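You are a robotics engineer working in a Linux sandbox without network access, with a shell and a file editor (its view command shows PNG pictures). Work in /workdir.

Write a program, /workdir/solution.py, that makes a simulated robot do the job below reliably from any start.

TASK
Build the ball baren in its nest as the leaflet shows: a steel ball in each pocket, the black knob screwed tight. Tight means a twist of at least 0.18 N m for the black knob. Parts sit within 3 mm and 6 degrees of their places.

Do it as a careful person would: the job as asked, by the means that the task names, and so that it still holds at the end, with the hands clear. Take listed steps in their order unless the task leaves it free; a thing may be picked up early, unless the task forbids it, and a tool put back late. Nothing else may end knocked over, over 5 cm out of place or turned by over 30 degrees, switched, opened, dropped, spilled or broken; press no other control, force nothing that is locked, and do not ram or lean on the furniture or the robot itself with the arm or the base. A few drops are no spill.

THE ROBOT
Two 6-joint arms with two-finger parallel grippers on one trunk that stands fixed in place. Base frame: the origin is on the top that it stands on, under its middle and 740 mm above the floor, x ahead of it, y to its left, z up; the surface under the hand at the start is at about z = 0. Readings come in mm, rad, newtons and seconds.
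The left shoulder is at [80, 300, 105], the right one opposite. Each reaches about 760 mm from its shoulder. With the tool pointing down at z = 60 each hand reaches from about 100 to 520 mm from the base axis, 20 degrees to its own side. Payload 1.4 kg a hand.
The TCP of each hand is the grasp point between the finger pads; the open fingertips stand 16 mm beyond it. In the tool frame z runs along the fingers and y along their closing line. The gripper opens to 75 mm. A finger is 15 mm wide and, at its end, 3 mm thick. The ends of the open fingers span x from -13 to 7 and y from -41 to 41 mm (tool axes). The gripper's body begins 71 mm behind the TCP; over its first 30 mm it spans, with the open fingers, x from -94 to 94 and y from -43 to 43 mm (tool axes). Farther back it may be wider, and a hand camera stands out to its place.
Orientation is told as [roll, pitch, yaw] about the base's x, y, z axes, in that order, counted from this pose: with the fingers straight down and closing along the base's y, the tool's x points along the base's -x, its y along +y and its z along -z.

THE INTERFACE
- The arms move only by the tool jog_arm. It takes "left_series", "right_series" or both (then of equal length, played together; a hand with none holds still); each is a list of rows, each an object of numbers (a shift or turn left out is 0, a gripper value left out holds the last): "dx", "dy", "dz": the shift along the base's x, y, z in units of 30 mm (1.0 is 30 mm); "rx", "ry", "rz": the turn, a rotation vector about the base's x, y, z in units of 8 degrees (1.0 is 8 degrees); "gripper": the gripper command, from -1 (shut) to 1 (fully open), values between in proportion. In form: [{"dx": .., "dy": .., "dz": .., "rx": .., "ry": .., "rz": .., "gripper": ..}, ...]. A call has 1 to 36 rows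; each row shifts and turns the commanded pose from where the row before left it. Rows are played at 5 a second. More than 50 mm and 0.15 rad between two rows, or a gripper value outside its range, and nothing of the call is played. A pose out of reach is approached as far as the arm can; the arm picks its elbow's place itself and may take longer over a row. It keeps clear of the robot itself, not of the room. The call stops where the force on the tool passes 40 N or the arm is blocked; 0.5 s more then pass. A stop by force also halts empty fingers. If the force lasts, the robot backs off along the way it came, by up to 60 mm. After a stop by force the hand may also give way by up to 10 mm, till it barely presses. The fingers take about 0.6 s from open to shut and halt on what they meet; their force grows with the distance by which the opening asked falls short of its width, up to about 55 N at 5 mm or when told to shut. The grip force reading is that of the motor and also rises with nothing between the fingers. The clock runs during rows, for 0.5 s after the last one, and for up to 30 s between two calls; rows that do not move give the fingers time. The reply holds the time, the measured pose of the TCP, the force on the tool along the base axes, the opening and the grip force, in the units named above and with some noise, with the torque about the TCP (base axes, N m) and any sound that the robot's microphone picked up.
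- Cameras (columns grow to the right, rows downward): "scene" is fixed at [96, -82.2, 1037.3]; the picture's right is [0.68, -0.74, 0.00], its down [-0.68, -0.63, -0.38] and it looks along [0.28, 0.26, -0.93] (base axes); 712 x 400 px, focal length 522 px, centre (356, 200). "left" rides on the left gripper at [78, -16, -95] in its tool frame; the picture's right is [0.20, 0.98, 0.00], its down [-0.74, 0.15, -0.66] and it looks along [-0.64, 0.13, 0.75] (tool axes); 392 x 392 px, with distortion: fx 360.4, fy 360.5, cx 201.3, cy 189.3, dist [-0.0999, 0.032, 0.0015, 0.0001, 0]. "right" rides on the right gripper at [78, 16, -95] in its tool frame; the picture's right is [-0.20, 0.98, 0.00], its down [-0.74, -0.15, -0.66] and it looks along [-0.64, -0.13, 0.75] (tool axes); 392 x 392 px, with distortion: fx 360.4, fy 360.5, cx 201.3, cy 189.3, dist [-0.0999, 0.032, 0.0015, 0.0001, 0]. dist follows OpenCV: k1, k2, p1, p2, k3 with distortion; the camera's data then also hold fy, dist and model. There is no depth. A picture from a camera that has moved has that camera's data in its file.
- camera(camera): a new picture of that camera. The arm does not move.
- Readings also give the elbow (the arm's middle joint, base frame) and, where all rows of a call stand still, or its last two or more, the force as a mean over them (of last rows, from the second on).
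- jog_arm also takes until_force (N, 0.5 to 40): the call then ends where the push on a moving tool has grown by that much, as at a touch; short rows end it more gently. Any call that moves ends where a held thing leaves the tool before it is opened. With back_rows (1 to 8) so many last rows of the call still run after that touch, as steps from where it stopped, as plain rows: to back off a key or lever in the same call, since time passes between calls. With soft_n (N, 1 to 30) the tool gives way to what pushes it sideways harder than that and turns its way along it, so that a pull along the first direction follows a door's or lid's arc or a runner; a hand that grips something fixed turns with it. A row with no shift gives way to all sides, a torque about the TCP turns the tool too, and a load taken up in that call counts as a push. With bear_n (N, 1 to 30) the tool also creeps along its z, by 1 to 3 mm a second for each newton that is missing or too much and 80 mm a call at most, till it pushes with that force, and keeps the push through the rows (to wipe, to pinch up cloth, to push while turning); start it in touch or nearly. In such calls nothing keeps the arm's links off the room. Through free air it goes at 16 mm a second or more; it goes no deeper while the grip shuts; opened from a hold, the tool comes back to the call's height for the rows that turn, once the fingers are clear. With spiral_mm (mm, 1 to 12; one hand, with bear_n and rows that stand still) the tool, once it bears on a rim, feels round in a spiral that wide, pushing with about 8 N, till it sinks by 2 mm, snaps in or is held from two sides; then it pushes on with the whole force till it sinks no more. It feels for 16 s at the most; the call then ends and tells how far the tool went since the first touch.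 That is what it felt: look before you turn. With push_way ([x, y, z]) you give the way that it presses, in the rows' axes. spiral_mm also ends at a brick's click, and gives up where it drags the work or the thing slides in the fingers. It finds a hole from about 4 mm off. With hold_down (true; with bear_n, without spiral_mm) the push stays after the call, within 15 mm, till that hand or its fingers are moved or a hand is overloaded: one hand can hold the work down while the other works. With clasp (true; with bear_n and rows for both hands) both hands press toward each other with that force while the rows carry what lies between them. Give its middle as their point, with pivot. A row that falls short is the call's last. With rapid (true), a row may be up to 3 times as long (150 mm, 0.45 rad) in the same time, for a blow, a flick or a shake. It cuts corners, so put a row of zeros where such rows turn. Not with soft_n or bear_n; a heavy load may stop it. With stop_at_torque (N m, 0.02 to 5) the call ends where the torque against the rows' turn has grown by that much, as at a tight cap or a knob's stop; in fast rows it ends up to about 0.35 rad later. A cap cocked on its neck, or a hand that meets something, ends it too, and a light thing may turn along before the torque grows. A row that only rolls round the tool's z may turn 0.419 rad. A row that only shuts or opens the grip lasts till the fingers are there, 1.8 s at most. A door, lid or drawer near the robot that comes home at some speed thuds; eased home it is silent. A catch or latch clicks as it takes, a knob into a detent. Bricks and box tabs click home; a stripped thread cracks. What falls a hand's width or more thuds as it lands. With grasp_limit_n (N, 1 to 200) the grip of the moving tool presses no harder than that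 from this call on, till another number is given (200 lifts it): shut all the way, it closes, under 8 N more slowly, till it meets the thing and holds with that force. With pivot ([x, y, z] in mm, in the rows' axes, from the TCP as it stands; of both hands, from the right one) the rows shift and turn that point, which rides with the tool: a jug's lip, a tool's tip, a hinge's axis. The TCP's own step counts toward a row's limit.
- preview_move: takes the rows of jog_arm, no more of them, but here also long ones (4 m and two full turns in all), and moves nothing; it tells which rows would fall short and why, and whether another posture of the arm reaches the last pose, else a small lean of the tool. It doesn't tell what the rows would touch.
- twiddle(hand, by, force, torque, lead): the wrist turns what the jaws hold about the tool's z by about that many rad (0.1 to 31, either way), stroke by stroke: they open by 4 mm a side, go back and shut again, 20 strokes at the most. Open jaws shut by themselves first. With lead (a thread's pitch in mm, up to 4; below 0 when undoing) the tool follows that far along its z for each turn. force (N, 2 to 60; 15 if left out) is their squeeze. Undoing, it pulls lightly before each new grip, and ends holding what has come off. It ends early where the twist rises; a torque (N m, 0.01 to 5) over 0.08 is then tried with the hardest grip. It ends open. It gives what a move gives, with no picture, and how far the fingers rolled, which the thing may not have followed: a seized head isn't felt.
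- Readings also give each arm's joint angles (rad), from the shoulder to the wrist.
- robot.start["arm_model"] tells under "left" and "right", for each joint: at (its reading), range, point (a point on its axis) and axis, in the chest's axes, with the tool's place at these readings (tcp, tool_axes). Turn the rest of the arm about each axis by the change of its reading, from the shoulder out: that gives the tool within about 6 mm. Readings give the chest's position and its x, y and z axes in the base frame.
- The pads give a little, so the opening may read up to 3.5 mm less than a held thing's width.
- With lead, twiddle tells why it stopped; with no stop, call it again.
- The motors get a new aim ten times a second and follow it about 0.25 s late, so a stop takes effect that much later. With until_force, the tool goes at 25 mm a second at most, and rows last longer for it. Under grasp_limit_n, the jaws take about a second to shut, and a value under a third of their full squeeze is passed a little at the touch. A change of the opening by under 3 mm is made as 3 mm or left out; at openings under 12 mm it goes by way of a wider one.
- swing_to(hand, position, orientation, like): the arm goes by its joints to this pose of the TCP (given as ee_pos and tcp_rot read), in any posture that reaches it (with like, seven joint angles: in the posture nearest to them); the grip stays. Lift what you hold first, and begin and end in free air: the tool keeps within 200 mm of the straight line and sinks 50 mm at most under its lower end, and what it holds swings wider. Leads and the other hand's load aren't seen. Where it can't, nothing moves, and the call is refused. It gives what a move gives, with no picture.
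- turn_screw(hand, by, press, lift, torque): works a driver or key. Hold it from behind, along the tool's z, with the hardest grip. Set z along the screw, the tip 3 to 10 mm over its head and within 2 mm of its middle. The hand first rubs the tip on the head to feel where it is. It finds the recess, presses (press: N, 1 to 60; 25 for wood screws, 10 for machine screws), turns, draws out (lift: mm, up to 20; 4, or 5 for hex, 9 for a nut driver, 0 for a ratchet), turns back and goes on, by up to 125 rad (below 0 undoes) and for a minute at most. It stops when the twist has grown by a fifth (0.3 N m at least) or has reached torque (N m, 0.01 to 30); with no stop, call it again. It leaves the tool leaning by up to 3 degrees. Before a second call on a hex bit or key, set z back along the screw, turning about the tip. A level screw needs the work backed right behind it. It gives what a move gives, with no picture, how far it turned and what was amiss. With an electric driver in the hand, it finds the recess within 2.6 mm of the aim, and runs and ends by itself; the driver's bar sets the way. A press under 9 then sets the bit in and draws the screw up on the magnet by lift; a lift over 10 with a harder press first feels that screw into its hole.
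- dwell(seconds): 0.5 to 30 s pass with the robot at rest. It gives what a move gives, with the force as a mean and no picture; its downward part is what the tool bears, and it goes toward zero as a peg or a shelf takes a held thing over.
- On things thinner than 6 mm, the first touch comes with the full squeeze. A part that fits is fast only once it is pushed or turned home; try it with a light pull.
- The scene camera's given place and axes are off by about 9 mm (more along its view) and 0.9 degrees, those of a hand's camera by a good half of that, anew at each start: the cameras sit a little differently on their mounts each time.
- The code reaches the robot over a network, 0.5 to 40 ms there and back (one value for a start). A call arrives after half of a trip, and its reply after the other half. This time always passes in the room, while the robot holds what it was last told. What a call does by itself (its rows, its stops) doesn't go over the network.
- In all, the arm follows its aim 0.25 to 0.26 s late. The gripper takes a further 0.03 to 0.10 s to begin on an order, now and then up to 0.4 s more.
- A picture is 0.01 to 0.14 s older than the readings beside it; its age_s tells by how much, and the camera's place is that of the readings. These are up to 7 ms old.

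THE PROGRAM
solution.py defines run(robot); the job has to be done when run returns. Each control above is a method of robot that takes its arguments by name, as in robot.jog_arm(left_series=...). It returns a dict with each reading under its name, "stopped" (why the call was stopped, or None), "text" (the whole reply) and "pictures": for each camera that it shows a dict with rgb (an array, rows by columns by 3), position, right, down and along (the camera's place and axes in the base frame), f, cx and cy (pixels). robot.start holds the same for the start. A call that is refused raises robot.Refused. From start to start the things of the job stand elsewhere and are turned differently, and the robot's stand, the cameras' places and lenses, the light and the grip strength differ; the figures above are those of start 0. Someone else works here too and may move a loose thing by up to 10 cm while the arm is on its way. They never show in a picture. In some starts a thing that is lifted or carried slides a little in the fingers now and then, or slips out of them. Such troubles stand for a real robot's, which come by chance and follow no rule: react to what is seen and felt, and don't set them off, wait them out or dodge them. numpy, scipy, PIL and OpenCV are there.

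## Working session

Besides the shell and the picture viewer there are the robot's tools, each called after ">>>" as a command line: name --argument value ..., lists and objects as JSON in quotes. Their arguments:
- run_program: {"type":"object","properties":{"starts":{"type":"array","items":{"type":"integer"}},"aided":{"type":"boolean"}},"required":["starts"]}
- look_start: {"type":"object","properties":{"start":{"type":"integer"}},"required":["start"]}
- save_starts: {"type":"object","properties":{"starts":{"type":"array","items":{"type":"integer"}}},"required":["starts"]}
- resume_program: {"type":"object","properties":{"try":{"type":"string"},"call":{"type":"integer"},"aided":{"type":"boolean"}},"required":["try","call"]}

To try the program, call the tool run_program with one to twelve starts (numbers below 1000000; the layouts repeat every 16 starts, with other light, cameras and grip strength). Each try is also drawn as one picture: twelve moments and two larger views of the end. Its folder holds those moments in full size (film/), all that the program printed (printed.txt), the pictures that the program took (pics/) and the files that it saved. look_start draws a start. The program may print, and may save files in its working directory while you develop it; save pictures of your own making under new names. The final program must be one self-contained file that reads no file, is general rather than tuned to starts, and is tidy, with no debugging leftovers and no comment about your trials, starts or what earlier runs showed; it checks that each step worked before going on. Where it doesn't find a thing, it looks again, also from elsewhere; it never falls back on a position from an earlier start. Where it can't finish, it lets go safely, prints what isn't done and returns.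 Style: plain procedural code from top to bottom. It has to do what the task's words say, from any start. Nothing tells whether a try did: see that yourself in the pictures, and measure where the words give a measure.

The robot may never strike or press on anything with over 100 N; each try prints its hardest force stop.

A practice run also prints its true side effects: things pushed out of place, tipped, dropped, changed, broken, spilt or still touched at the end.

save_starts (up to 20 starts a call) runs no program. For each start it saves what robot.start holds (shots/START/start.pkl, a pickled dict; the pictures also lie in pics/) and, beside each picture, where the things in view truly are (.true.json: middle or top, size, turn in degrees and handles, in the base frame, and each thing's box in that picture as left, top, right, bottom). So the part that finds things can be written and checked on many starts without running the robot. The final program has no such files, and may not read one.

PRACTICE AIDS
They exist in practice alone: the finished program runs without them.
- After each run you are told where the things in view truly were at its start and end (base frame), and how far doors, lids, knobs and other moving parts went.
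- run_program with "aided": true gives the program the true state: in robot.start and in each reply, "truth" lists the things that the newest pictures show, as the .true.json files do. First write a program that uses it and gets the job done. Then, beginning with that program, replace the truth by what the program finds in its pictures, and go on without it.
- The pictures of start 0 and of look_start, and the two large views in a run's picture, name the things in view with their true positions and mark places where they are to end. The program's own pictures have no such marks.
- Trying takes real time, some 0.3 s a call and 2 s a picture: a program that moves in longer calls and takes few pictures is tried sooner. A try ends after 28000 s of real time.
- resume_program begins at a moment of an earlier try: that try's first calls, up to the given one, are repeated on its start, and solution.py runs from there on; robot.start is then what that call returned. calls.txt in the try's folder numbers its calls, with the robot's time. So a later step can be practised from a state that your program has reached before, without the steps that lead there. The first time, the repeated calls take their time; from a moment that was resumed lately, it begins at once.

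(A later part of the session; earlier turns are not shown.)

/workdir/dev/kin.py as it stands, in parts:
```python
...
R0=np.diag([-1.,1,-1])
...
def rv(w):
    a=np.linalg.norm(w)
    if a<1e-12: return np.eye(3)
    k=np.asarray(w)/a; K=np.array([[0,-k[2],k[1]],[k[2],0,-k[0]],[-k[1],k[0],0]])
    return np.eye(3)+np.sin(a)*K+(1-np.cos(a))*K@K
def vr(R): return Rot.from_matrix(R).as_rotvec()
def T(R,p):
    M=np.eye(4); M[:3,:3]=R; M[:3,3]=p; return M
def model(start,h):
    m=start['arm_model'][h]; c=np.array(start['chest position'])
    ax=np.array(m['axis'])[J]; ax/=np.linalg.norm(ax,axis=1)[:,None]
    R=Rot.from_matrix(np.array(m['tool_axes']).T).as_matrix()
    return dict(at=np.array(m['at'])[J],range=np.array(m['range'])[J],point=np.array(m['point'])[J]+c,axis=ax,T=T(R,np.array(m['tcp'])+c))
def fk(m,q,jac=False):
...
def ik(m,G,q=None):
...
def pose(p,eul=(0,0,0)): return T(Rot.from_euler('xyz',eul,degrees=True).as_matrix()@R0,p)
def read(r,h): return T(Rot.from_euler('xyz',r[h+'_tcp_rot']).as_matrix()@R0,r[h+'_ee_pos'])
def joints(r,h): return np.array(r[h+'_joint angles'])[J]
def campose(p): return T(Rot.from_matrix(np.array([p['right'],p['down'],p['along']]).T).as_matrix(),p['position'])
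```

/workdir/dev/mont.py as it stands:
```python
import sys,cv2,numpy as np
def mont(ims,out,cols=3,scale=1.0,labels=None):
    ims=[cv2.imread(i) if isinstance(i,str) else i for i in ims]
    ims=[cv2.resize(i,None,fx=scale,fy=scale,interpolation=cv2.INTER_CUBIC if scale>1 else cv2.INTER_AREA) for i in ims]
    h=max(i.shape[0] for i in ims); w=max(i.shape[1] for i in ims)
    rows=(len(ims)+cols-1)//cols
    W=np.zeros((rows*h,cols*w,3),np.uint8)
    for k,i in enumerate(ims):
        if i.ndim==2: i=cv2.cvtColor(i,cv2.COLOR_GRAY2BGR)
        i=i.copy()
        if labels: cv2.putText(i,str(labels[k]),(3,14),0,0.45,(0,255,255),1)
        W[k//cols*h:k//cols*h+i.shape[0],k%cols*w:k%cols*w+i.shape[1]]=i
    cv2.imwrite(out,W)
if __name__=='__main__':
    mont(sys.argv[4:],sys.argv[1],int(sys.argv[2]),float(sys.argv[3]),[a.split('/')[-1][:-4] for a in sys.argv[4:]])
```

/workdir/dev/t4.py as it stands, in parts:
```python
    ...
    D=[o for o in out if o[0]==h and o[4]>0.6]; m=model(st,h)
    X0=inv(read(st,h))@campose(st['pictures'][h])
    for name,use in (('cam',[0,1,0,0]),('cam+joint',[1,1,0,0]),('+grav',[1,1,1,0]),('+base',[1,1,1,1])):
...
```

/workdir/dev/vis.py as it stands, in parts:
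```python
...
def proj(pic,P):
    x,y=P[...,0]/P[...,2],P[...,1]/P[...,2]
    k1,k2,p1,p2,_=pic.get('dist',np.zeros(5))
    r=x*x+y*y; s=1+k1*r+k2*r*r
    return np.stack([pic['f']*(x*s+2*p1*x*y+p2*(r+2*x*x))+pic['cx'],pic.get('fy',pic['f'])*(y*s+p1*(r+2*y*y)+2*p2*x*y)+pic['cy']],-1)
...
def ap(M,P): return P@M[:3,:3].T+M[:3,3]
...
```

```bash
cd /workdir; cat > solution.py <<'EOF'
import sys; sys.path.insert(0,'/workdir/dev')
from kin import *
def run(robot):
    np.set_printoptions(precision=1,suppress=True,linewidth=160)
    log=[]; st=robot.start
    S={'r':st}; cmd={h:read(st,h) for h in ('left','right')}; home=dict(cmd)
    M={h:model(st,h) for h in cmd}
    def go(h,G,g=None):
        d=G[:3,3]-cmd[h][:3,3]; w=vr(G[:3,:3]@cmd[h][:3,:3].T)
        n=int(max(1,np.ceil(np.linalg.norm(d)/25),np.ceil(np.linalg.norm(w)/0.1)))
        row=dict(zip(('dx','dy','dz','rx','ry','rz'),[float(v) for v in list(d/n/30)+list(np.degrees(w)/n/8)]))
        if g is not None: row['gripper']=g
        r=S['r']=robot.jog_arm(**{h+'_series':[row]*n+[{}]}); cmd[h]=G
        A=read(r,h)
        if r['stopped'] or np.linalg.norm(A[:3,3]-G[:3,3])>7: print(h,G[:3,3],'err',A[:3,3]-G[:3,3],r['stopped'],[v for k,v in r.items() if 'reach' in k])
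    def snap(c):
        r=robot.camera(camera=c); log.append((c,S['r'],r,cmd[c].copy())); return r
    def G(p,yaw,tilt=0,roll=0): return T(rv([0,0,np.radians(yaw)])@rv([np.radians(roll),0,0])@rv([0,-np.radians(tilt),0])@R0,p)
    go('left',G((230,120,150),0),-1)
    go('right',G((230,-200,140),0))
    go('right',G((230,-30,130),90,40)); snap('right')
    go('left',G((230,120,150),0),1); snap('right')
    go('left',G((230,120,150),-90),1); snap('right')
    go('left',G((230,120,150),-90),-1); snap('right')
    go('left',G((230,120,150),-45),1); snap('right')
    go('left',G((230,120,190),-90,45),1); snap('right')
    pickle.dump((st,log),open('log.pkl','wb'))
EOF
```

```text
(no output)
```

>>> run_program --starts '[1]'

```text
start 1: the program ran to its end; ended at 21 s after 14 calls; force stops 0; side effects: none; picture: runs/005_start1/film.png
truly, at the start (base frame, mm): steel ball middle [218.0, 153.0, 17.0], turned -54.0 degrees; steel ball middle [174.0, 159.0, 8.0], turned -88.0 degrees; steel ball middle [202.0, 246.0, 17.0], turned -178.0 degrees; steel ball middle [240.0, 259.0, 17.0], turned -90.0 degrees; steel ball middle [403.0, 255.0, 17.0], turned -77.0 degrees; steel ball middle [326.0, 306.0, 17.0], turned 152.0 degrees; steel ball middle [318.0, 266.0, 17.0], turned -73.0 degrees; steel ball middle [293.0, 352.0, 8.0], turned 15.0 degrees; white thrust disc middle [373.0, 118.0, 16.0], turned 88.0 degrees; red cushion ring middle [470.0, 279.0, 12.0], turned 78.0 degrees; beech cover middle [399.0, -222.0, 28.0], turned 94.0 degrees; brass collar middle [167.0, 16.0, 4.0], turned -179.0 degrees; black knob middle [294.0, -151.0, 25.0], turned -90.0 degrees; yellow t-shirt middle [422.0, -497.0, 35.0], its own corners (two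 of the hem, then the upper outer ends) [[345.0, -504.0, 5.0], [417.0, -495.0, 6.0], [473.0, -598.0, 5.0], [368.0, -422.0, 5.0]], the middle of its top edge [508.0, -521.0, 9.0], 21% lying open; washing tub middle [420.0, -510.0, 43.0], turned -90.0 degrees; baren work board middle [325.0, -10.0, 10.0], turned -90.0 degrees
truly, at the end (base frame, mm): steel ball middle [218.0, 153.0, 17.0], turned -54.0 degrees; steel ball middle [174.0, 159.0, 8.0], turned -88.0 degrees; steel ball middle [202.0, 246.0, 17.0], turned -178.0 degrees; steel ball middle [240.0, 259.0, 17.0], turned -90.0 degrees; steel ball middle [403.0, 255.0, 17.0], turned -77.0 degrees; steel ball middle [326.0, 306.0, 17.0], turned 152.0 degrees; steel ball middle [318.0, 266.0, 17.0], turned -73.0 degrees; steel ball middle [293.0, 352.0, 8.0], turned 15.0 degrees; white thrust disc middle [373.0, 118.0, 16.0], turned 88.0 degrees; red cushion ring middle [470.0, 279.0, 12.0], turned 78.0 degrees; beech cover middle [399.0, -222.0, 28.0], turned 94.0 degrees; brass collar middle [167.0, 16.0, 4.0], turned -179.0 degrees; black knob middle [294.0, -151.0, 25.0], turned -90.0 degrees; ball plate middle [300.0, -10.0, 44.0], turned -90.0 degrees; baren work board middle [325.0, -10.0, 10.0], turned -90.0 degrees; ball baren leaflet middle [591.0, -21.0, 133.0], turned -91.0 degrees
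```

```bash
cd /workdir; python3 -c "
import cv2,glob,sys,numpy as np
sys.path.insert(0,'dev')
from mont import mont
g=lambda i:(255*(i/255.)**0.55).astype(np.uint8)
mont([g(cv2.imread(f)) for f in sorted(glob.glob('runs/005_start1/pics/*right.png'))[1:]],'/tmp/m.png',3,1.3)"
```

```text
(no output)
```

View /tmp/m.png

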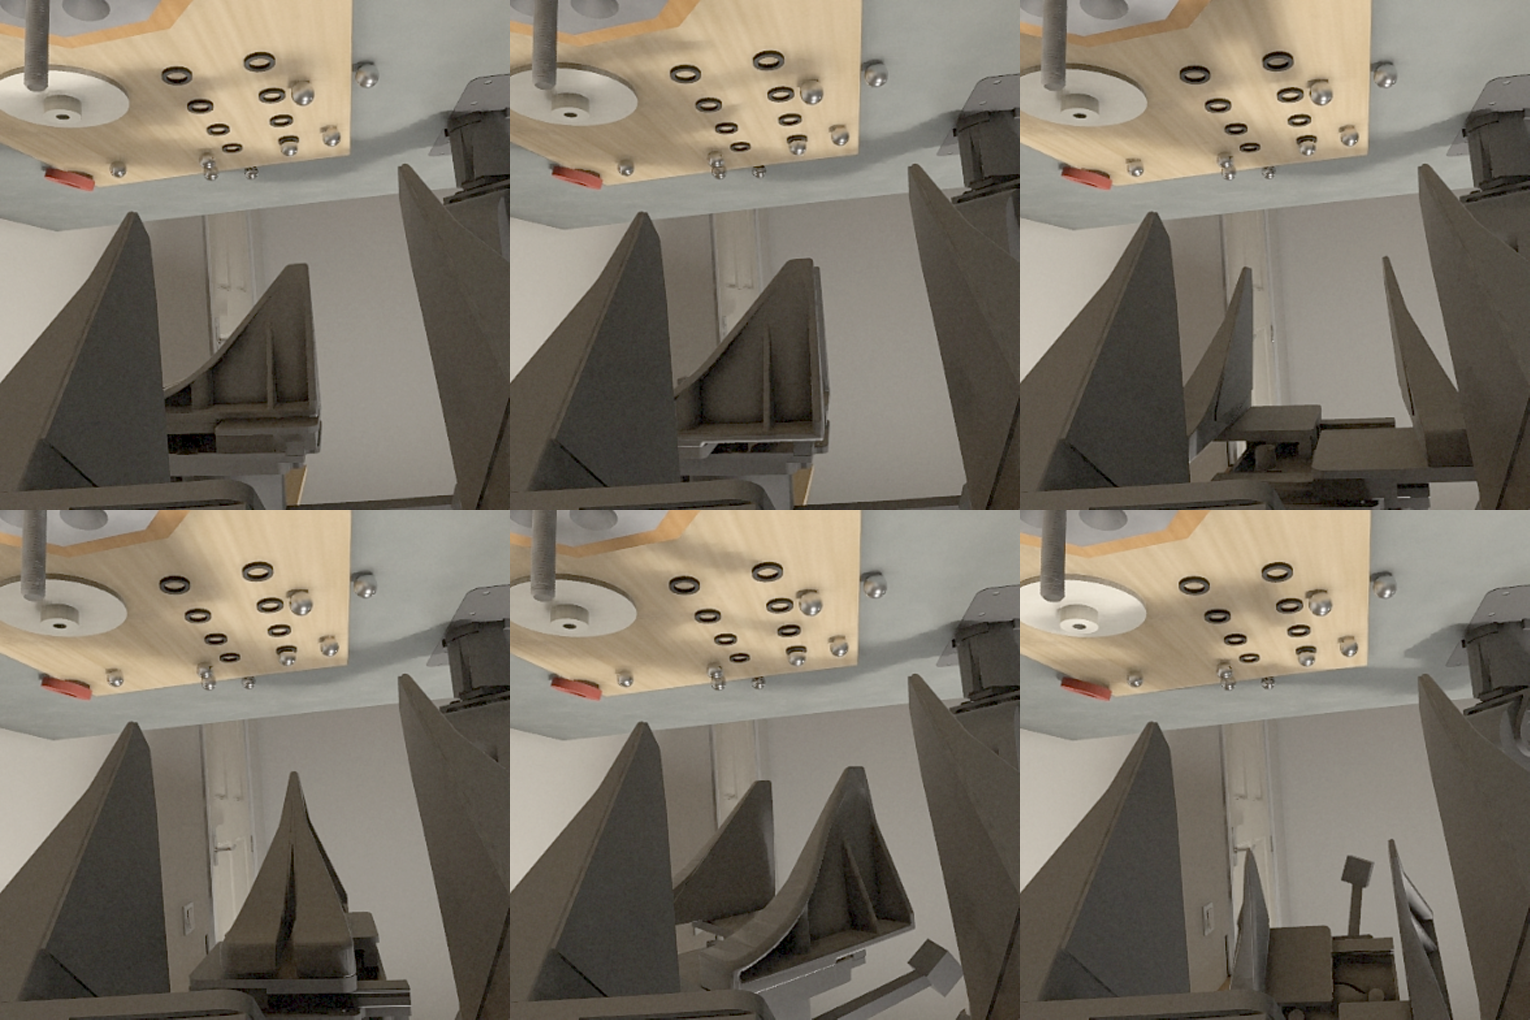

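```bash
cd /workdir/dev; cat > t6.py <<'EOF'
from kin import *
np.set_printoptions(precision=1,suppress=True,linewidth=160)
st,log=pickle.load(open('../runs/004_start0/log.pkl','rb'))
for h in ('left',):
    m=model(st,h); qp=None
    for c,r,pr,cmd in log:
        if c!=h: continue
        q,_,_=ik(m,cmd,joints(r,h)); qm,_,_=ik(m,read(r,h),joints(r,h))
        if qp is not None and np.abs(q-qp).max()>1e-3: print('move',np.round((q-qp)*1000).astype(int),'err',(qm-q)*1000)
        qp=q
EOF
python3 t6.py | head -16; cd ..; ls -l --time-style=full-iso runs/004_start0/solution.py runs/004_start0/log.pkl runs/004_start3/solution.py runs/004_start3/log.pkl | cut -c30-
```

```text
move [-432 -131  283   27 -432 -174] err [  6.8  -0.5   2.9 -14.8  15.   18.6]
move [ 581  174 -293   73  679 1711] err [ -2.4  -4.9   9.8 -13.1  -8.8 -15.6]
move [ -513   -38    45    36  -555 -1649] err [ -1.4 -11.3  14.1 -12.9  14.8  16.9]
move [ 223 -385  314 -143  187  149] err [ -7.3   5.2   5.    4.5 -11.7 -20.4]
move [ 508  331 -274  107  352 1560] err [  0.8  -7.6  24.4 -23.6  -9.9 -13.8]
move [ -201    91  -169    27   -15 -1471] err [  0.4  -8.5  20.  -18.5   7.7  15.1]
move [  71 -671  764 -378 -115  288] err [ 6.4 -3.6  3.1 15.1 15.1 -5.5]
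move [-134  169 -188  135   37  361] err [  0.4   0.9   6.1 -13.4  -5.2  -8. ]
move [ 157  637 -567  205  260  745] err [  1.4   1.9   3.4  -9.8 -10.6  -8.1]
move [ -74  -44  -72  147 -163 -872] err [  1.1   2.4  10.  -11.3  10.2  15.2]
move [  48 -133  255 -189    6  785] err [ -2.8   6.3  -0.4   7.2   1.6 -15.2]
move [ -255   165  -280   104  -330 -1245] err [  1.1  -0.3   3.2 -12.   15.6  18.3]
move [ -71 -589  534 -129 -146  307] err [  1.9   6.4   4.2   2.2  16.2 -13.8]
move [ 414  599 -419   51  577 1114] err [ -1.8  -4.6  12.9 -17.1 -11.9 -10.4]
move [-124  -89   46   14 -286 -553] err [  1.2   8.7   8.8 -13.4  14.3  12. ]
move [-312 -322  459 -369 -195   15] err [-1.9 10.7 -1.2  6.8 14.8 -5. ]
3972 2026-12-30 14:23:41.722430067 +0000 runs/004_start0/log.pkl
2067 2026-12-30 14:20:45.077092219 +0000 runs/004_start0/solution.py
2167 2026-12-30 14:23:41.270430051 +0000 runs/004_start3/log.pkl
2067 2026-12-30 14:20:45.511151643 +0000 runs/004_start3/solution.py
```

```bash
cd /workdir; cat > solution.py <<'EOF'
import sys; sys.path.insert(0,'/workdir/dev')
from kin import *
def run(robot):
    log=[]; st=robot.start
    S={'r':st}; cmd={h:read(st,h) for h in ('left','right')}
    h='left'; m=model(st,h); S['q']=joints(st,h)
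    def rows(Gs):
        out=[]
        for G in Gs:
            d=G[:3,3]-cmd[h][:3,3]; w=vr(G[:3,:3]@cmd[h][:3,:3].T); cmd[h]=G
            out.append(dict(zip(('dx','dy','dz','rx','ry','rz'),[float(v) for v in list(d/30)+list(np.degrees(w)/8)])))
        return out
    def goq(q,n,hold=0,tag=''):
        r=S['r']=robot.jog_arm(left_series=rows([fk(m,S['q']+(q-S['q'])*(i+1)/n) for i in range(n)])+[{}]*hold); S['q']=q
        log.append((tag,q.copy(),r))
    def G(p,yaw,tilt=0): return T(rv([0,0,np.radians(yaw)])@rv([0,-np.radians(tilt),0])@R0,p)
    q0=ik(m,G((340,120,150),-30,15))[0]
    goq(q0,12,0,'go')
    for i in range(3): goq(q0,1,0,'hold')
    for j in range(6):
        for s in (1,-1):
            for i in range(7):
                q=S['q'].copy(); q[j]+=s*(0.002 if j<3 else 0.005); goq(q,1,0,'j%d'%j)
    qa=ik(m,G((340,120,110),-30,15))[0]
    for n in (2,4,8,16):
        goq(qa,n,0,'down%d'%n); goq(qa,1,0,'hold'); goq(q0,n,0,'up%d'%n); goq(q0,1,0,'hold')
    pickle.dump((st,log),open('log.pkl','wb'))
EOF
```

```text
(no output)
```

>>> run_program --starts '[1]' --aided true

```text
start 1: the program ran to its end; ended at 87 s after 104 calls; force stops 0; side effects: none; picture: runs/006_start1/film.png
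truly, at the start (base frame, mm): steel ball middle [218.0, 153.0, 17.0], turned -54.0 degrees; steel ball middle [174.0, 159.0, 8.0], turned -88.0 degrees; steel ball middle [202.0, 246.0, 17.0], turned -178.0 degrees; steel ball middle [240.0, 259.0, 17.0], turned -90.0 degrees; steel ball middle [403.0, 255.0, 17.0], turned -77.0 degrees; steel ball middle [326.0, 306.0, 17.0], turned 152.0 degrees; steel ball middle [318.0, 266.0, 17.0], turned -73.0 degrees; steel ball middle [293.0, 352.0, 8.0], turned 15.0 degrees; white thrust disc middle [373.0, 118.0, 16.0], turned 88.0 degrees; red cushion ring middle [470.0, 279.0, 12.0], turned 78.0 degrees; beech cover middle [399.0, -222.0, 28.0], turned 94.0 degrees; brass collar middle [167.0, 16.0, 4.0], turned -179.0 degrees; black knob middle [294.0, -151.0, 25.0], turned -90.0 degrees; yellow t-shirt middle [422.0, -497.0, 35.0], its own corners (two of the hem, then the upper outer ends) [[345.0, -504.0, 5.0], [417.0, -495.0, 6.0], [473.0, -598.0, 5.0], [368.0, -422.0, 5.0]], the middle of its top edge [508.0, -521.0, 9.0], 21% lying open; washing tub middle [420.0, -510.0, 43.0], turned -90.0 degrees; baren work board middle [325.0, -10.0, 10.0], turned -90.0 degrees
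truly, at the end (base frame, mm): steel ball middle [218.0, 153.0, 17.0], turned -54.0 degrees; steel ball middle [174.0, 159.0, 8.0], turned -88.0 degrees; steel ball middle [202.0, 246.0, 17.0], turned -178.0 degrees; steel ball middle [240.0, 259.0, 17.0], turned -90.0 degrees; steel ball middle [403.0, 255.0, 17.0], turned -77.0 degrees; steel ball middle [326.0, 306.0, 17.0], turned 152.0 degrees; steel ball middle [318.0, 266.0, 17.0], turned -73.0 degrees; steel ball middle [293.0, 352.0, 8.0], turned 15.0 degrees; white thrust disc middle [373.0, 118.0, 16.0], turned 88.0 degrees; red cushion ring middle [470.0, 279.0, 12.0], turned 78.0 degrees; beech cover middle [399.0, -222.0, 28.0], turned 94.0 degrees; brass collar middle [167.0, 16.0, 4.0], turned -179.0 degrees; black knob middle [294.0, -151.0, 25.0], turned -90.0 degrees; ball plate middle [300.0, -10.0, 44.0], turned -90.0 degrees; baren work board middle [325.0, -10.0, 10.0], turned -90.0 degrees; yellow t-shirt middle [422.0, -497.0, 35.0], its own corners (two of the hem, then the upper outer ends) [[345.0, -504.0, 5.0], [417.0, -495.0, 6.0], [473.0, -598.0, 5.0], [368.0, -422.0, 5.0]], the middle of its top edge [508.0, -521.0, 9.0], 21% lying open
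```

```bash
cd /workdir/dev; cat > t7.py <<'EOF'
from kin import *
import matplotlib
EOF
cat > t7.py <<'EOF'
from kin import *
np.set_printoptions(precision=1,suppress=True,linewidth=180)
st,log=pickle.load(open('../runs/006_start1/log.pkl','rb'))
h='left';m=model(st,h); q0=log[0][1]
per={}
for tag,q,r in log:
    qm,_,_=ik(m,read(r,h),joints(r,h))
    if tag[0]=='j':
        j=int(tag[1]); per.setdefault(j,[]).append(((q-q0)[j]*1000,(qm-q0)[j]*1000,read(r,h)[:3,3]-fk(m,q)[:3,3]))
    else: print(tag,(qm-q)*1000,read(r,h)[:3,3]-fk(m,q)[:3,3])
for j,v in per.items():
    print(j,'cmd ',np.array([a[0] for a in v]));print('  meas',np.array([a[1] for a in v]))
EOF
python3 t7.py
```

```text
go [ -1.    4.6  -3.   10.8 -11.2  -6. ] [-2.2 -0.1 -0.8]
hold [-0.2  1.9 -0.3  4.9 -8.7 -5.3] [-1.5 -0.4 -0.6]
hold [-0.5  1.7 -0.1  4.8 -8.8 -5.6] [-1.5 -0.3 -0.6]
hold [-0.5  1.7 -0.1  4.8 -8.8 -5.6] [-1.5 -0.3 -0.6]
down2 [-0.5  4.8 -3.5 26.7  4.6  8.2] [-4.4  3.5 -1. ]
hold [-0.7  1.7  6.1  1.2  3.1  5.9] [-1.3  1.4 -2.2]
up2 [ -4.3  -2.   14.  -31.1   2.8   2.9] [ 4.7 -0.9 -2.5]
hold [ -3.8  -1.7   8.6 -10.    2.9   2.7] [ 1.3  1.1 -1.6]
down4 [ 2.3  1.2 -3.2 16.   4.3  3.9] [-2.7  1.5  0.2]
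hold [ 2.   1.2 -2.3  8.2  4.6  3.6] [-1.2  0.7  0.1]
up4 [  0.4  -2.5   6.9 -18.4   3.7   3.7] [ 2.6 -1.3 -0.7]
hold [ -0.5  -2.5   5.9 -10.5   2.2   2.9] [ 1.2 -0.3 -0.6]
down8 [-1.4  2.4 -0.8  9.5  4.5  4.2] [-1.2  2.  -0.7]
hold [-2.1  2.4  1.   3.5  2.3  2.5] [-0.4  1.4 -1.1]
up8 [ -1.6  -1.8   8.7 -13.9   2.9   1.9] [ 1.7 -0.  -1.5]
hold [ -0.9  -3.4   9.1 -10.8   2.9   2.5] [ 0.8  0.3 -1.2]
down16 [ 1.3  1.3 -2.1  7.7  2.9  4.8] [-1.2  0.6  0. ]
hold [ 1.3  0.9 -1.   5.1  3.   4.8] [-0.9  0.4 -0.1]
up16 [ -0.   -3.7   9.5 -14.8   2.8   1.4] [ 1.4 -0.4 -1.1]
hold [ -0.1  -3.2   8.3 -12.2   2.7   1.4] [ 1.1 -0.2 -1. ]
0 cmd  [ 2.  4.  6.  8. 10. 12. 14. 12. 10.  8.  6.  4.  2.  0.]
  meas [-0.5  2.7  3.   3.4  9.   9.  13.5 12.2  9.4  8.8  3.6  3.4  1.9  0.3]
1 cmd  [ 2.  4.  6.  8. 10. 12. 14. 12. 10.  8.  6.  4.  2.  0.]
  meas [ 2.2  2.2  3.3  2.5  4.8  5.4 10.1  9.6 10.7 10.   9.8  9.8  4.9  3.3]
2 cmd  [ 2.  4.  6.  8. 10. 12. 14. 12. 10.  8.  6.  4.  2.  0.]
  meas [ 6.4  9.7  7.1  5.9 10.1 14.7 15.9 15.9 15.6  8.   4.4  4.9  1.9 -0.8]
3 cmd  [ 5. 10. 15. 20. 25. 30. 35. 30. 25. 20. 15. 10.  5.  0.]
  meas [-0.5  3.1  2.  11.5 17.3 19.8 26.9 28.9 28.1 27.7 23.2 18.1 16.3  9.3]
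4 cmd  [ 5. 10. 15. 20. 25. 30. 35. 30. 25. 20. 15. 10.  5.  0.]
  meas [-3.4  2.   1.9 15.4 14.1 18.1 25.1 25.1 24.3 24.5 23.5 20.5 15.2 11.4]
5 cmd  [ 5. 10. 15. 20. 25. 30. 35. 30. 25. 20. 15. 10.  5.  0.]
  meas [-2.3  2.3  5.3  5.5 18.8 18.6 24.9 25.6 25.9 23.  22.8 15.6 13.3 11.9]
```

```bash
cd /workdir; python3 -c "
import cv2,glob,sys,numpy as np
sys.path.insert(0,'dev')
from mont import mont
g=lambda i:(255*np.clip(i/120.,0,1)**0.8).astype(np.uint8)
fs=sorted(glob.glob('runs/004_start0/pics/*left.png'))
mx=np.percentile([cv2.imread(f) for f in fs],85,axis=0)
p='runs/003_start0/pics/'
def grid(i,x0,y0,s):
    i=cv2.resize(i,None,fx=s,fy=s,interpolation=cv2.INTER_CUBIC)
    for x in range(0,392,20):
        X=int((x-x0+.5)*s); cv2.line(i,(X,0),(X,6),(0,255,255)); cv2.putText(i,str(x),(X-10,18),0,.35,(0,255,255))
    for y in range(0,392,20):
        Y=int((y-y0+.5)*s); cv2.line(i,(0,Y),(6,Y),(0,255,255)); cv2.putText(i,str(y),(8,Y+3),0,.35,(0,255,255))
    return i
mont([grid(g(mx)[110:392],0,110,2),grid(g(cv2.imread(p+'011_left.png'))[110:392],0,110,2),grid(g(cv2.imread(p+'009_left.png'))[110:392],0,110,2),grid(g(cv2.imread(p+'013_left.png'))[110:392],0,110,2)],'/tmp/m.png',2,1)"
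```

```text
(no output)
```

View /tmp/m.png

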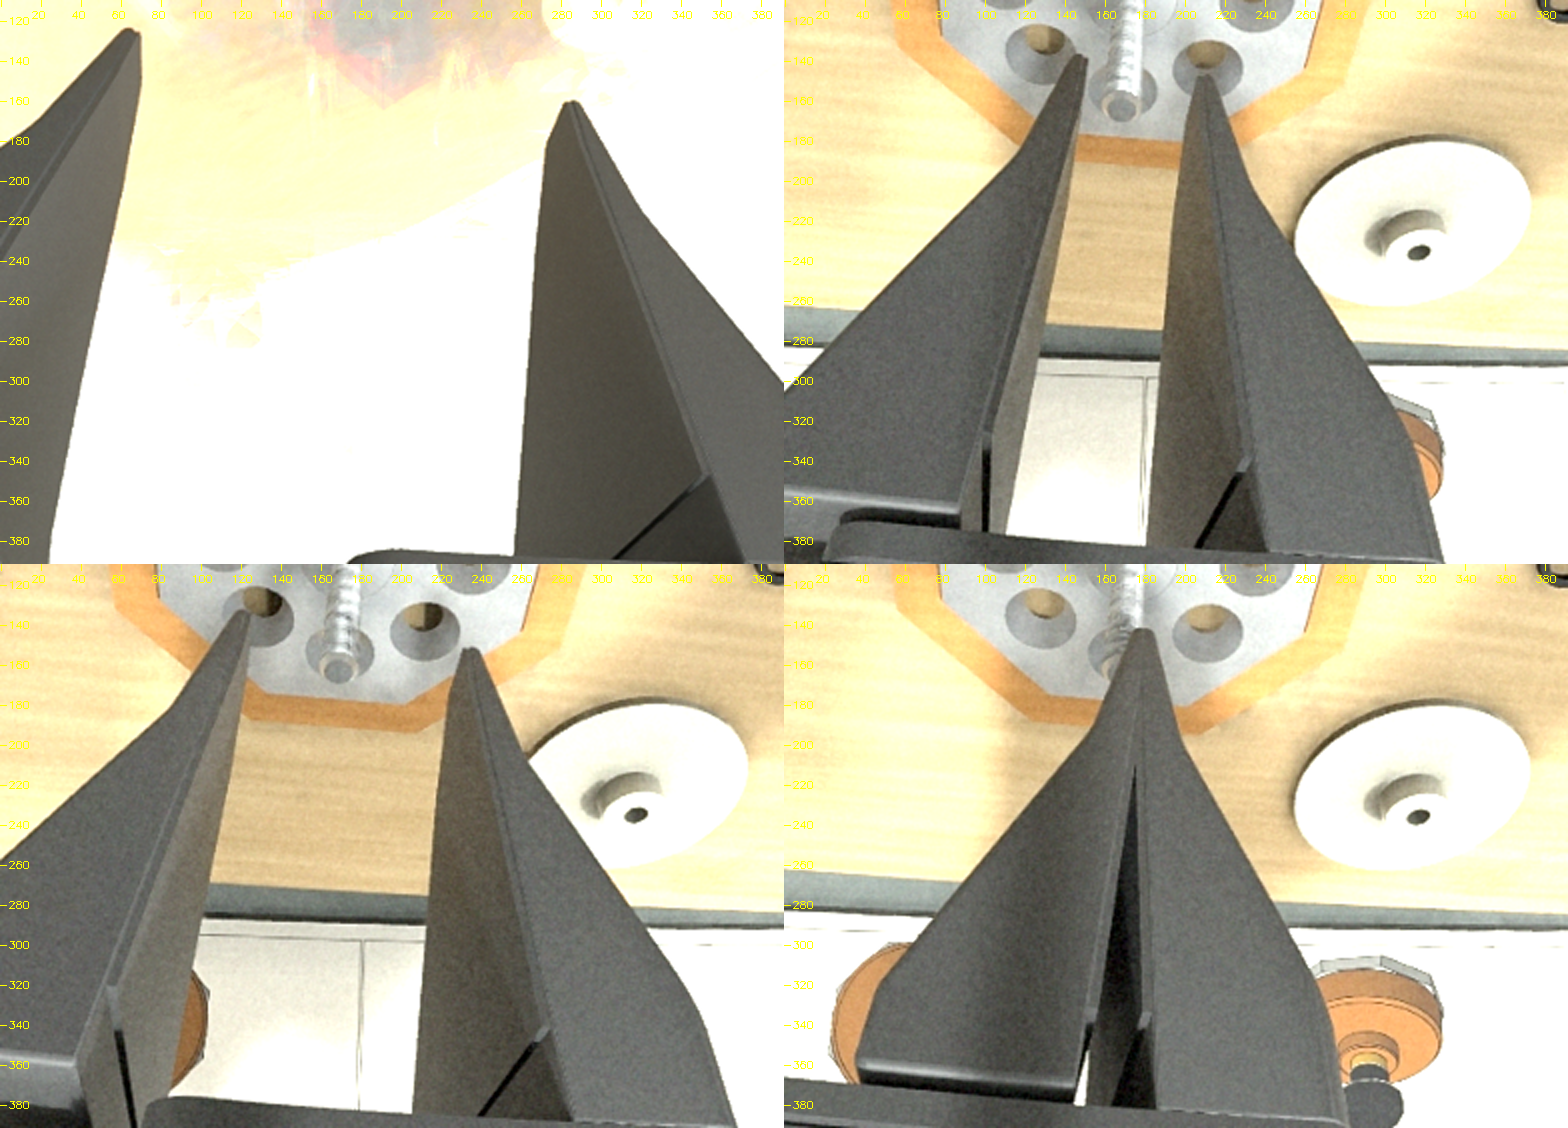

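```bash
cd /workdir/dev; cat > t8.py <<'EOF'
from vis import *
from scipy.optimize import least_squares
np.set_printoptions(precision=1,suppress=True,linewidth=180)
st=pickle.load(open('../shots/0/start.pkl','rb'));pic=st['pictures']['left']
X=inv(read(st,'left'))@campose(pic)@T(rv(np.radians([0,.5,.5])),[6,1.5,5.8])
print(X)
obs={'A0':[(75,-1,62.5,123.5),(75,1,289,160),(37.5,-1,118,133),(37.5,1,237.5,152),(0,-1,173,142.5),(0,1,182.5,143.5)],
'B0':[(75,-1,69.5,126),(75,1,282.5,160.5),(37.5,-1,124,135),(37.5,1,231,152.5)],
'B1':[(75,-1,70.5,148),(75,1,272.5,182),(37.5,1,224,172)],
'A1':[(75,-1,17,171),(75,1,320,214),(37.5,-1,83,184),(37.5,1,260,205),(18.75,-1,116,189),(18.75,1,234,204),(0,-1,153,198),(0,1,199,201)],
'A2':[(37.5,1,353,343),(0,-1,45,323),(0,1,272,335)],
'notch':[(37.5,-1,57,322),(37.5,1,272,342),(75,1,354,348),(18.75,-1,101,327)],
'B2':[(75,1,258.5,360),(75,-1,29,360),(37.5,1,208,360)]}
for k,o in obs.items():
    o=np.array(o)
    f=lambda p:(proj(pic,ap(inv(X),np.c_[p[0]+0*o[:,0],o[:,1]*(o[:,0]/2+p[1])+p[3],p[2]+0*o[:,0]]))-o[:,2:]).ravel()
    r=least_squares(f,[0,0,0,0]); print(k,r.x,r.fun)
EOF
python3 t8.py
cat > main.py <<'EOF'
"""Builds the ball baren: eight balls, thrust disc, cushion ring, cover, collar, knob."""
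import cv2
import numpy as np
from scipy.optimize import least_squares
from scipy.spatial.transform import Rotation

inv, norm, rad = np.linalg.inv, np.linalg.norm, np.radians
UP = np.array([0.0, 0.0, 1.0])
POINTING_DOWN = np.diag([-1.0, 1.0, -1.0])
TABLE_Z, BOARD_Z, PLATE_Z, STUD_Z = 0.0, 9.0, 23.0, 75.0
POCKET_CIRCLE, BALL_RADIUS = 33.0, 8.0
TIP = 16.0


class Trouble(Exception):
    """A step that could not be done."""


# ---------------------------------------------------------------- geometry

def turn(vector):
    """Rotation matrices of rotation vectors."""
    vector = np.asarray(vector, float)
    return Rotation.from_rotvec(vector.reshape(-1, 3)).as_matrix().reshape(vector.shape + (3,))


def turn_vector(matrix):
    return Rotation.from_matrix(matrix.reshape(-1, 3, 3)).as_rotvec().reshape(matrix.shape[:-1])


def frame(rotation=np.eye(3), origin=(0.0, 0.0, 0.0)):
    rotation, origin = np.asarray(rotation, float), np.asarray(origin, float)
    pose = np.zeros(np.broadcast_shapes(rotation.shape[:-2], origin.shape[:-1]) + (4, 4))
    pose[..., :3, :3], pose[..., :3, 3], pose[..., 3, 3] = rotation, origin, 1.0
    return pose


def nudge(six):
    """The pose of a shift (mm) and a rotation vector (degrees)."""
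    six = np.asarray(six, float)
    return frame(turn(rad(six[..., 3:])), six[..., :3])


def shifted(pose, shift):
    return frame(origin=shift) @ pose


def place(pose, points):
    return np.asarray(points, float) @ np.swapaxes(pose[..., :3, :3], -1, -2) + pose[..., None, :3, 3]


def unit(vector):
    return vector / (norm(vector, axis=-1, keepdims=True) + 1e-12)


def attitude(yaw, lean, roll=0.0):
    """Tool axes: heading yaw, fingers leaning away from the camera by lean (all in degrees)."""
    angles = np.stack(np.broadcast_arrays(yaw, roll, -np.asarray(lean)), -1).astype(float)
    matrix = Rotation.from_euler('ZXY', angles.reshape(-1, 3), degrees=True).as_matrix()
    return matrix.reshape(angles.shape + (3,)) @ POINTING_DOWN


def grid(*axes):
    return [a.ravel().astype(float) for a in np.meshgrid(*axes, indexing='ij')]


# ---------------------------------------------------------------- arm model

JOINTS = [0, 1, 3, 4, 5, 6]
OFFSETS, SAG, FOOT, MOUNT = slice(0, 6), slice(6, 12), slice(12, 18), slice(18, 24)
ERROR_SPREAD = np.array([1, 1, 1.5, 2, 2, 5, 0.01, 0.7, 0.7, 1.5, 1.5, 0.01,
                         2, 2, 2, 0.4, 0.4, 0.4, 6, 6, 9, 0.6, 0.6, 0.6])


def tool_reading(reply, name):
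    rotation = Rotation.from_euler('xyz', reply[name + '_tcp_rot']).as_matrix()
    return frame(rotation @ POINTING_DOWN, reply[name + '_ee_pos'])


def camera_reading(picture):
    axes = np.array([picture['right'], picture['down'], picture['along']]).T
    return frame(Rotation.from_matrix(axes).as_matrix(), picture['position'])


def make_arm(start, name):
    model, chest = start['arm_model'][name], np.array(start['chest position'])
    axes = Rotation.from_matrix(np.array(model['tool_axes']).T).as_matrix()
    return {'name': name, 'side': 1 if name == 'left' else -1,
            'at': np.array(model['at'])[JOINTS], 'range': np.array(model['range'])[JOINTS],
            'points': np.array(model['point'])[JOINTS] + chest, 'axes': unit(np.array(model['axis'])[JOINTS]),
            'tool': frame(axes, np.array(model['tcp']) + chest),
            'mount': inv(tool_reading(start, name)) @ camera_reading(start['pictures'][name]),
            'lens': {k: v for k, v in start['pictures'][name].items() if k != 'rgb'},
            'errors': np.zeros(24), 'plate_views': [], 'finger_view': None, 'opening': 75.0}


def chain(arm, joints):
    """Tool poses of the ideal arm, with its joints' points and axes."""
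    pose, points, axes = frame(origin=np.zeros(joints.shape[:-1] + (3,))), [], []
    for i, (point, axis) in enumerate(zip(arm['points'], arm['axes'])):
        points.append(pose[..., :3, :3] @ point + pose[..., :3, 3])
        axes.append(pose[..., :3, :3] @ axis)
        rotation = turn((joints[..., i] - arm['at'][i])[..., None] * axis)
        pose = pose @ frame(rotation, point - rotation @ point)
    return pose @ arm['tool'], np.stack(points, -2), np.stack(axes, -2)


def true_chain(arm, joints, errors=None):
    """The same for the real arm, whose joints are offset and sag under the hand's weight."""
    errors = arm['errors'] if errors is None else errors
    pose, points, axes = chain(arm, joints)
    levers = (np.cross(place(pose, [[-40, 0, -130]]) - points, -UP) * axes).sum(-1) / 300
    pose, points, axes = chain(arm, joints + rad(errors[OFFSETS] + errors[SAG] * levers))
    foot = frame(origin=arm['points'][0]) @ nudge(errors[FOOT]) @ frame(origin=-arm['points'][0])
    return foot @ pose, points, axes


def bearing(arm, point):
    away = np.asarray(point)[..., :2] - arm['points'][0][:2]
    return np.degrees(np.arctan2(away[..., 1], away[..., 0]))


def solve(arm, goals, joints=None, margin=0.04):
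    """Joint readings for true tool poses, and how far each pose is missed (mm plus degrees)."""
    low, high = arm['range'][:, 0] + margin, arm['range'][:, 1] - margin
    if joints is None:
        heading = rad(bearing(arm, goals[..., :3, 3]))
        roll = (np.arctan2(-goals[..., 0, 1], goals[..., 1, 1]) - heading + np.pi) % (2 * np.pi) - np.pi
        joints = np.zeros(goals.shape[:-2] + (6,)) + arm['at']
        joints[..., 0], joints[..., 3] = heading * np.sign(arm['axes'][0][2]), 1.2
        joints[..., 5] = roll * np.sign(arm['axes'][5][2])
    for _ in range(25):
        joints = np.clip(joints, low, high)
        pose, points, axes = true_chain(arm, joints)
        miss = np.concatenate([goals[..., :3, 3] - pose[..., :3, 3],
                               40 * turn_vector(goals[..., :3, :3] @ np.swapaxes(pose[..., :3, :3], -1, -2))], -1)
        slopes = np.concatenate([np.cross(axes, pose[..., None, :3, 3] - points), 40 * axes], -1)
        for _ in range(2):
            step = np.linalg.solve(slopes @ np.swapaxes(slopes, -1, -2) + 4 * np.eye(6), slopes @ miss[..., None])[..., 0]
            blocked = ((joints <= low) & (step < 0)) | ((joints >= high) & (step > 0))
            slopes = slopes * ~blocked[..., None]
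        if np.abs(step).max() < 1e-4:
            break
        joints = joints + step * np.minimum(1, 0.4 / (np.abs(step).max(-1, keepdims=True) + 1e-9))
    return np.clip(joints, low, high), norm(miss[..., :3], axis=-1) + np.degrees(norm(miss[..., 3:], axis=-1) / 40)


def joints_now(job, arm):
    return np.array(job['reply'][arm['name'] + '_joint angles'])[JOINTS]


def correction(arm, joints, errors=None):
    """What turns a pose that is read at these joints into the true one."""
    return true_chain(arm, joints, errors)[0] @ inv(chain(arm, joints)[0])


def tool_now(job, arm):
    return correction(arm, joints_now(job, arm)) @ tool_reading(job['reply'], arm['name'])


def width_now(job, arm):
    return job['reply'][arm['name'] + '_grip_width']


def camera_mount(arm):
    return arm['mount'] @ nudge(arm['errors'][MOUNT])


# ---------------------------------------------------------------- motion

def rows_between(poses):
    shifts = np.diff(poses[:, :3, 3], axis=0) / 30
    turns = np.degrees(turn_vector(poses[1:, :3, :3] @ np.swapaxes(poses[:-1, :3, :3], -1, -2))) / 8
    return [dict(zip(('dx', 'dy', 'dz', 'rx', 'ry', 'rz'), map(float, row))) for row in np.hstack([shifts, turns])]


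def play(job, arm, rows, **options):
    """Plays rows in as many calls as they need; tells why the arm stopped, if it did."""
    for first in range(0, len(rows), 36):
        job['reply'] = job['robot'].jog_arm(**{arm['name'] + '_series': rows[first:first + 36]}, **options)
        if job['reply']['stopped']:
            break
    return job['reply']['stopped']


def legs(arm, stations, stride):
    """Joint readings along a way through the stations; the height changes evenly on each leg."""
    way = [stations[:1]]
    for a, b in zip(stations[:-1], stations[1:]):
        ends = true_chain(arm, np.array([a, b]))[0]
        length = norm(ends[1, :3, 3] - ends[0, :3, 3])
        angle = max(norm(turn_vector(ends[1, :3, :3] @ ends[0, :3, :3].T)), np.abs(b - a).max())
        count = int(np.ceil(max(length / stride, angle / min(0.11, stride / 150), 1)))
        share = np.arange(1, count + 1)[:, None] / count
        joints = a + share * (b - a)
        goals = true_chain(arm, joints)[0]
        line = ends[0, :3, 3] + share * (ends[1, :3, 3] - ends[0, :3, 3])
        straight = slice(0, 3) if norm(ends[1, :2, 3] - ends[0, :2, 3]) < 80 else slice(2, 3)
        goals[:, straight, 3] = line[:, straight]
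        way.append(solve(arm, goals, joints, margin=0.02)[0])
    return np.concatenate(way)


def follow(job, arm, way, rest=2, **options):
    poses = chain(arm, way)[0]
    poses[0] = tool_reading(job['reply'], arm['name'])
    return play(job, arm, rows_between(poses) + [{}] * rest, **options)


def move(job, arm, goal, stride=10.0, rest=2, **options):
    """A short straight move to a true tool pose."""
    here = joints_now(job, arm)
    way = legs(arm, np.array([here, solve(arm, goal, here, margin=0.02)[0]]), stride)
    return follow(job, arm, way, rest, **options)


def set_opening(job, arm, width):
    if abs(width - arm['opening']) > 0.5:
        arm['opening'] = width
        play(job, arm, [{'gripper': float(np.clip(width / 37.5 - 1, -1, 1))}])


# ---------------------------------------------------------------- cameras and edges

def project(lens, points):
    depth = np.maximum(points[..., 2], 1e-3)
    x, y = np.clip(points[..., 0] / depth, -1.5, 1.5), np.clip(points[..., 1] / depth, -1.5, 1.5)
    k1, k2, p1, p2 = lens.get('dist', np.zeros(5))[:4]
    r2 = x * x + y * y
    scale = 1 + k1 * r2 + k2 * r2 * r2
    return np.stack([lens['f'] * (x * scale + 2 * p1 * x * y + p2 * (r2 + 2 * x * x)) + lens['cx'],
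                     lens.get('fy', lens['f']) * (y * scale + p1 * (r2 + 2 * y * y) + 2 * p2 * x * y) + lens['cy']], -1)


def rays(lens, pixels):
    matrix = np.array([[lens['f'], 0, lens['cx']], [0, lens.get('fy', lens['f']), lens['cy']], [0, 0, 1.0]])
    flat = cv2.undistortPoints(np.array(pixels, float).reshape(-1, 1, 2), matrix, np.array(lens.get('dist', np.zeros(5))))
    return unit(np.c_[flat[:, 0], np.ones(len(flat))])


def pixels_of(view, points):
    return project(view['lens'], place(inv(view['pose']), points))


def on_level(view, pixels, height):
    """Where the pixels' rays meet the level plane at this height."""
    ways = rays(view['lens'], pixels) @ view['pose'][:3, :3].T
    eye = view['pose'][:3, 3]
    return eye + ways * ((height - eye[2]) / np.minimum(ways[:, 2], -1e-3))[:, None]


def sample(image, pixels):
    """The image's values at these pixels, 0 outside it."""
    flat = np.asarray(pixels, np.float32).reshape(-1, 2)
    padded = np.vstack([flat, np.zeros((-len(flat) % 512, 2), np.float32)]).reshape(-1, 512, 2)
    values = cv2.remap(image, padded, None, cv2.INTER_LINEAR, borderMode=cv2.BORDER_CONSTANT)
    return values.reshape((-1,) + image.shape[2:])[:len(flat)].reshape(np.shape(pixels)[:-1] + image.shape[2:])


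def make_view(rgb, lens, pose):
    image = cv2.GaussianBlur(rgb.astype(np.float32), (0, 0), 0.8) + 12
    gx, gy = (cv2.Sobel(np.log(image), cv2.CV_32F, *order) / 8 for order in ((1, 0), (0, 1)))
    xx, yy, xy = (gx * gx).sum(2), (gy * gy).sum(2), (gx * gy).sum(2)
    grain = cv2.GaussianBlur(np.dstack([xx - yy, 2 * xy]) / (xx + yy + 0.03 ** 2)[..., None], (0, 0), 1.2)
    free = np.zeros(rgb.shape[:2], np.float32)
    free[2:-2, 2:-2] = 1
    return {'rgb': rgb, 'image': image, 'grain': grain, 'free': free, 'lens': lens, 'pose': pose}


def look(job, arm):
    """A picture from this hand, with its true pose and the fingers masked out."""
    picture = job['robot'].camera(camera=arm['name'])['pictures'][arm['name']]
    joints, reading = joints_now(job, arm), camera_reading(picture)
    tool = correction(arm, joints) @ reading @ inv(arm['mount'])
    view = make_view(picture['rgb'], arm['lens'], tool @ camera_mount(arm))
    view.update(joints=joints, reading=reading, tool=tool, width=width_now(job, arm))
    mask_fingers(view, arm)
    return view


def ring_edge(radius, height, count=32, middle=(0.0, 0.0)):
    """Edge points: rows of a place and the edge's direction there."""
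    angle = (np.arange(count) + 0.5) * 2 * np.pi / count
    cos, sin, zero = np.cos(angle), np.sin(angle), np.zeros(count)
    return np.c_[middle[0] + radius * cos, middle[1] + radius * sin, zero + height, -sin, cos, zero]


def line_edge(a, b, count):
    a, b = np.array(a, float), np.array(b, float)
    share = (np.arange(count)[:, None] + 1) / (count + 1)
    return np.c_[a + share * (b - a), np.tile(unit(b - a), (count, 1))]


def polygon_edge(sides, apothem, height, count):
    angle = (np.arange(sides + 1) + 0.5) * 2 * np.pi / sides
    corners = np.c_[np.cos(angle), np.sin(angle), 0 * angle] * apothem / np.cos(np.pi / sides) + height * UP
    return np.vstack([line_edge(a, b, count) for a, b in zip(corners[:-1], corners[1:])])


def edge_pixels(view, pose, edges):
    """Pixels of a posed model's edge points, and the edges' normals in the picture."""
    to_camera = inv(view['pose']) @ pose
    pixels = project(view['lens'], place(to_camera, edges[:, :3]))
    along = unit(project(view['lens'], place(to_camera, edges[:, :3] + 0.1 * edges[:, 3:])) - pixels)
    return pixels, np.stack([along[..., 1], -along[..., 0]], -1)


def nearest_edges(view, pixels, normals, reach):
    """How far along each normal the picture has an edge, and how much that edge counts."""
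    steps = np.arange(-reach - 1, reach + 1.01, 0.5)
    line = pixels[:, None] + steps[None, :, None] * normals[:, None]
    across = np.c_[-normals[:, 1], normals[:, 0]][:, None]
    profile = sum(sample(view['image'], line + k * across) for k in (-1, 0, 1)) / 3
    slope = norm(profile[:, 2:] - profile[:, :-2], axis=2) / (profile.mean((1, 2))[:, None] + 1)
    peaks = (slope[:, 1:-1] >= slope[:, :-2]) & (slope[:, 1:-1] > slope[:, 2:]) & (sample(view['free'], line[:, 2:-2]) > 0.9)
    merit = np.minimum(slope[:, 1:-1], 0.15) * peaks * np.exp(-0.5 * (steps[2:-2] / (0.8 * reach)) ** 2)
    best, rows = merit.argmax(1) + 1, np.arange(len(pixels))
    before, peak, after = slope[rows, best - 1], slope[rows, best], slope[rows, best + 1]
    offset = steps[best + 1] + 0.25 * (before - after) / np.minimum(before - 2 * peak + after, -1e-6)
    found = (merit.max(1) > 0.01) & (sample(view['free'], pixels) > 0.9)
    return np.where(found, offset, 0), found * np.minimum(peak / 0.08, 1)


def fit_edges(view, pose, edges_at, spread, reaches=(6, 4, 3, 2, 2, 1.5)):
    """Moves a model onto the picture's edges, held to its pose by spread (mm, degrees).

    Returns the pose and the share of the model's open edge points that the picture confirms."""
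    def moved(six):
        return frame(turn(rad(six[..., 3:])) @ pose[:3, :3], pose[:3, 3] + six[..., :3])

    six, hold = np.zeros(6), np.diag(1 / np.square(np.asarray(spread, float)))
    for reach in reaches:
        edges = edges_at(moved(six))
        if len(edges) < 8:
            return pose, 0.0
        pixels, normals = edge_pixels(view, moved(six), edges)
        offsets, weights = nearest_edges(view, pixels, normals, reach)
        tried = pixels_of(view, place(moved(six + 0.01 * np.eye(6)), edges[:, :3]))
        slopes, step = ((tried - pixels) * normals).sum(-1).T / 0.01, np.zeros(6)
        for _ in range(5):
            weighted = slopes.T * weights / (1 + ((offsets - slopes @ step) / (0.25 * reach)) ** 2)
            step = np.linalg.solve(weighted @ slopes + hold, weighted @ offsets - hold @ six)
        six = six + step
    in_sight = (sample(view['free'], pixels) > 0.9).sum()
    confirmed = (weights * (np.abs(offsets - slopes @ step) < 0.8)).sum()
    return moved(six), confirmed / max(in_sight, 0.4 * len(edges))


def slide_search(view, poses, edges, reach):
    """Slides each of the model's poses across the picture; returns the best match and its score."""
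    border = reach + 200
    grain = np.pad(view['grain'] * view['free'][..., None], ((border, border), (border, border), (0, 0)))
    best = (-np.inf, None, None)
    for pose in poses:
        pixels, normals = edge_pixels(view, pose, edges)
        wanted = np.c_[normals[:, 0] ** 2 - normals[:, 1] ** 2, 2 * normals[:, 0] * normals[:, 1]].astype(np.float32)
        spots = np.clip(np.round(pixels), -199, np.array(view['free'].shape[::-1]) + 198).astype(int) + border
        score = sum(grain[y - reach:y + reach + 1, x - reach:x + reach + 1] @ w for (x, y), w in zip(spots, wanted))
        if score.max() > best[0]:
            best = (score.max(), pose, np.array(np.unravel_index(score.argmax(), score.shape)[::-1]) - reach)
    score, pose, shift = best
    local = inv(view['pose']) @ pose
    swing = np.cross(unit(local[:3, 3]), rays(view['lens'], project(view['lens'], local[:3, 3]) + shift)[0])
    return view['pose'] @ frame(turn(swing)) @ local, score / len(edges)


def nearer_and_farther(view, pose, factors):
    eye = view['pose'][:3, 3]
    return [frame(pose[:3, :3], eye + factor * (pose[:3, 3] - eye)) for factor in factors]
EOF
```

```text
[[  0.2  -0.7  -0.6  73.8]
 [  1.    0.1   0.1  -9.5]
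 [ -0.   -0.7   0.8 -91. ]
 [  0.    0.    0.    1. ]]
A0 [ 5.8  1.7 11.1 -1.8] [-1.2  0.3 -1.1  0.8  0.3 -0.3 -0.4  0.2  1.  -0.8  1.3 -0.2]
B0 [ 4.2  0.  12.9 -1.6] [-0.6  0.1 -0.7  0.3  0.6 -0.2  0.7 -0.2]
B1 [-4.1 -0.8 11.3 -1.6] [-0.1  0.9  0.3 -1.6 -0.1  0.6]
A1 [  4.8   7.  -14.8  -1.7] [-0.9  2.1 -0.3  3.   1.3 -1.   1.7  3.6  2.  -1.1 -2.8  0.2 -1.7 -5.3  0.7 -1.3]
A2 [  7.   22.5 -56.6  -2.9] [-0.1  1.6  0.6 -5.3 -0.3  4.2]
notch [  5.1   3.6 -56.3  -1.6] [-2.2 -0.   1.2  0.3 -1.4 -0.6  2.2  0.3]
B2 [-52.1   2.3 -37.7  -1.5] [ -0.5   8.    1.3 -11.6  -0.3   4.6]
```

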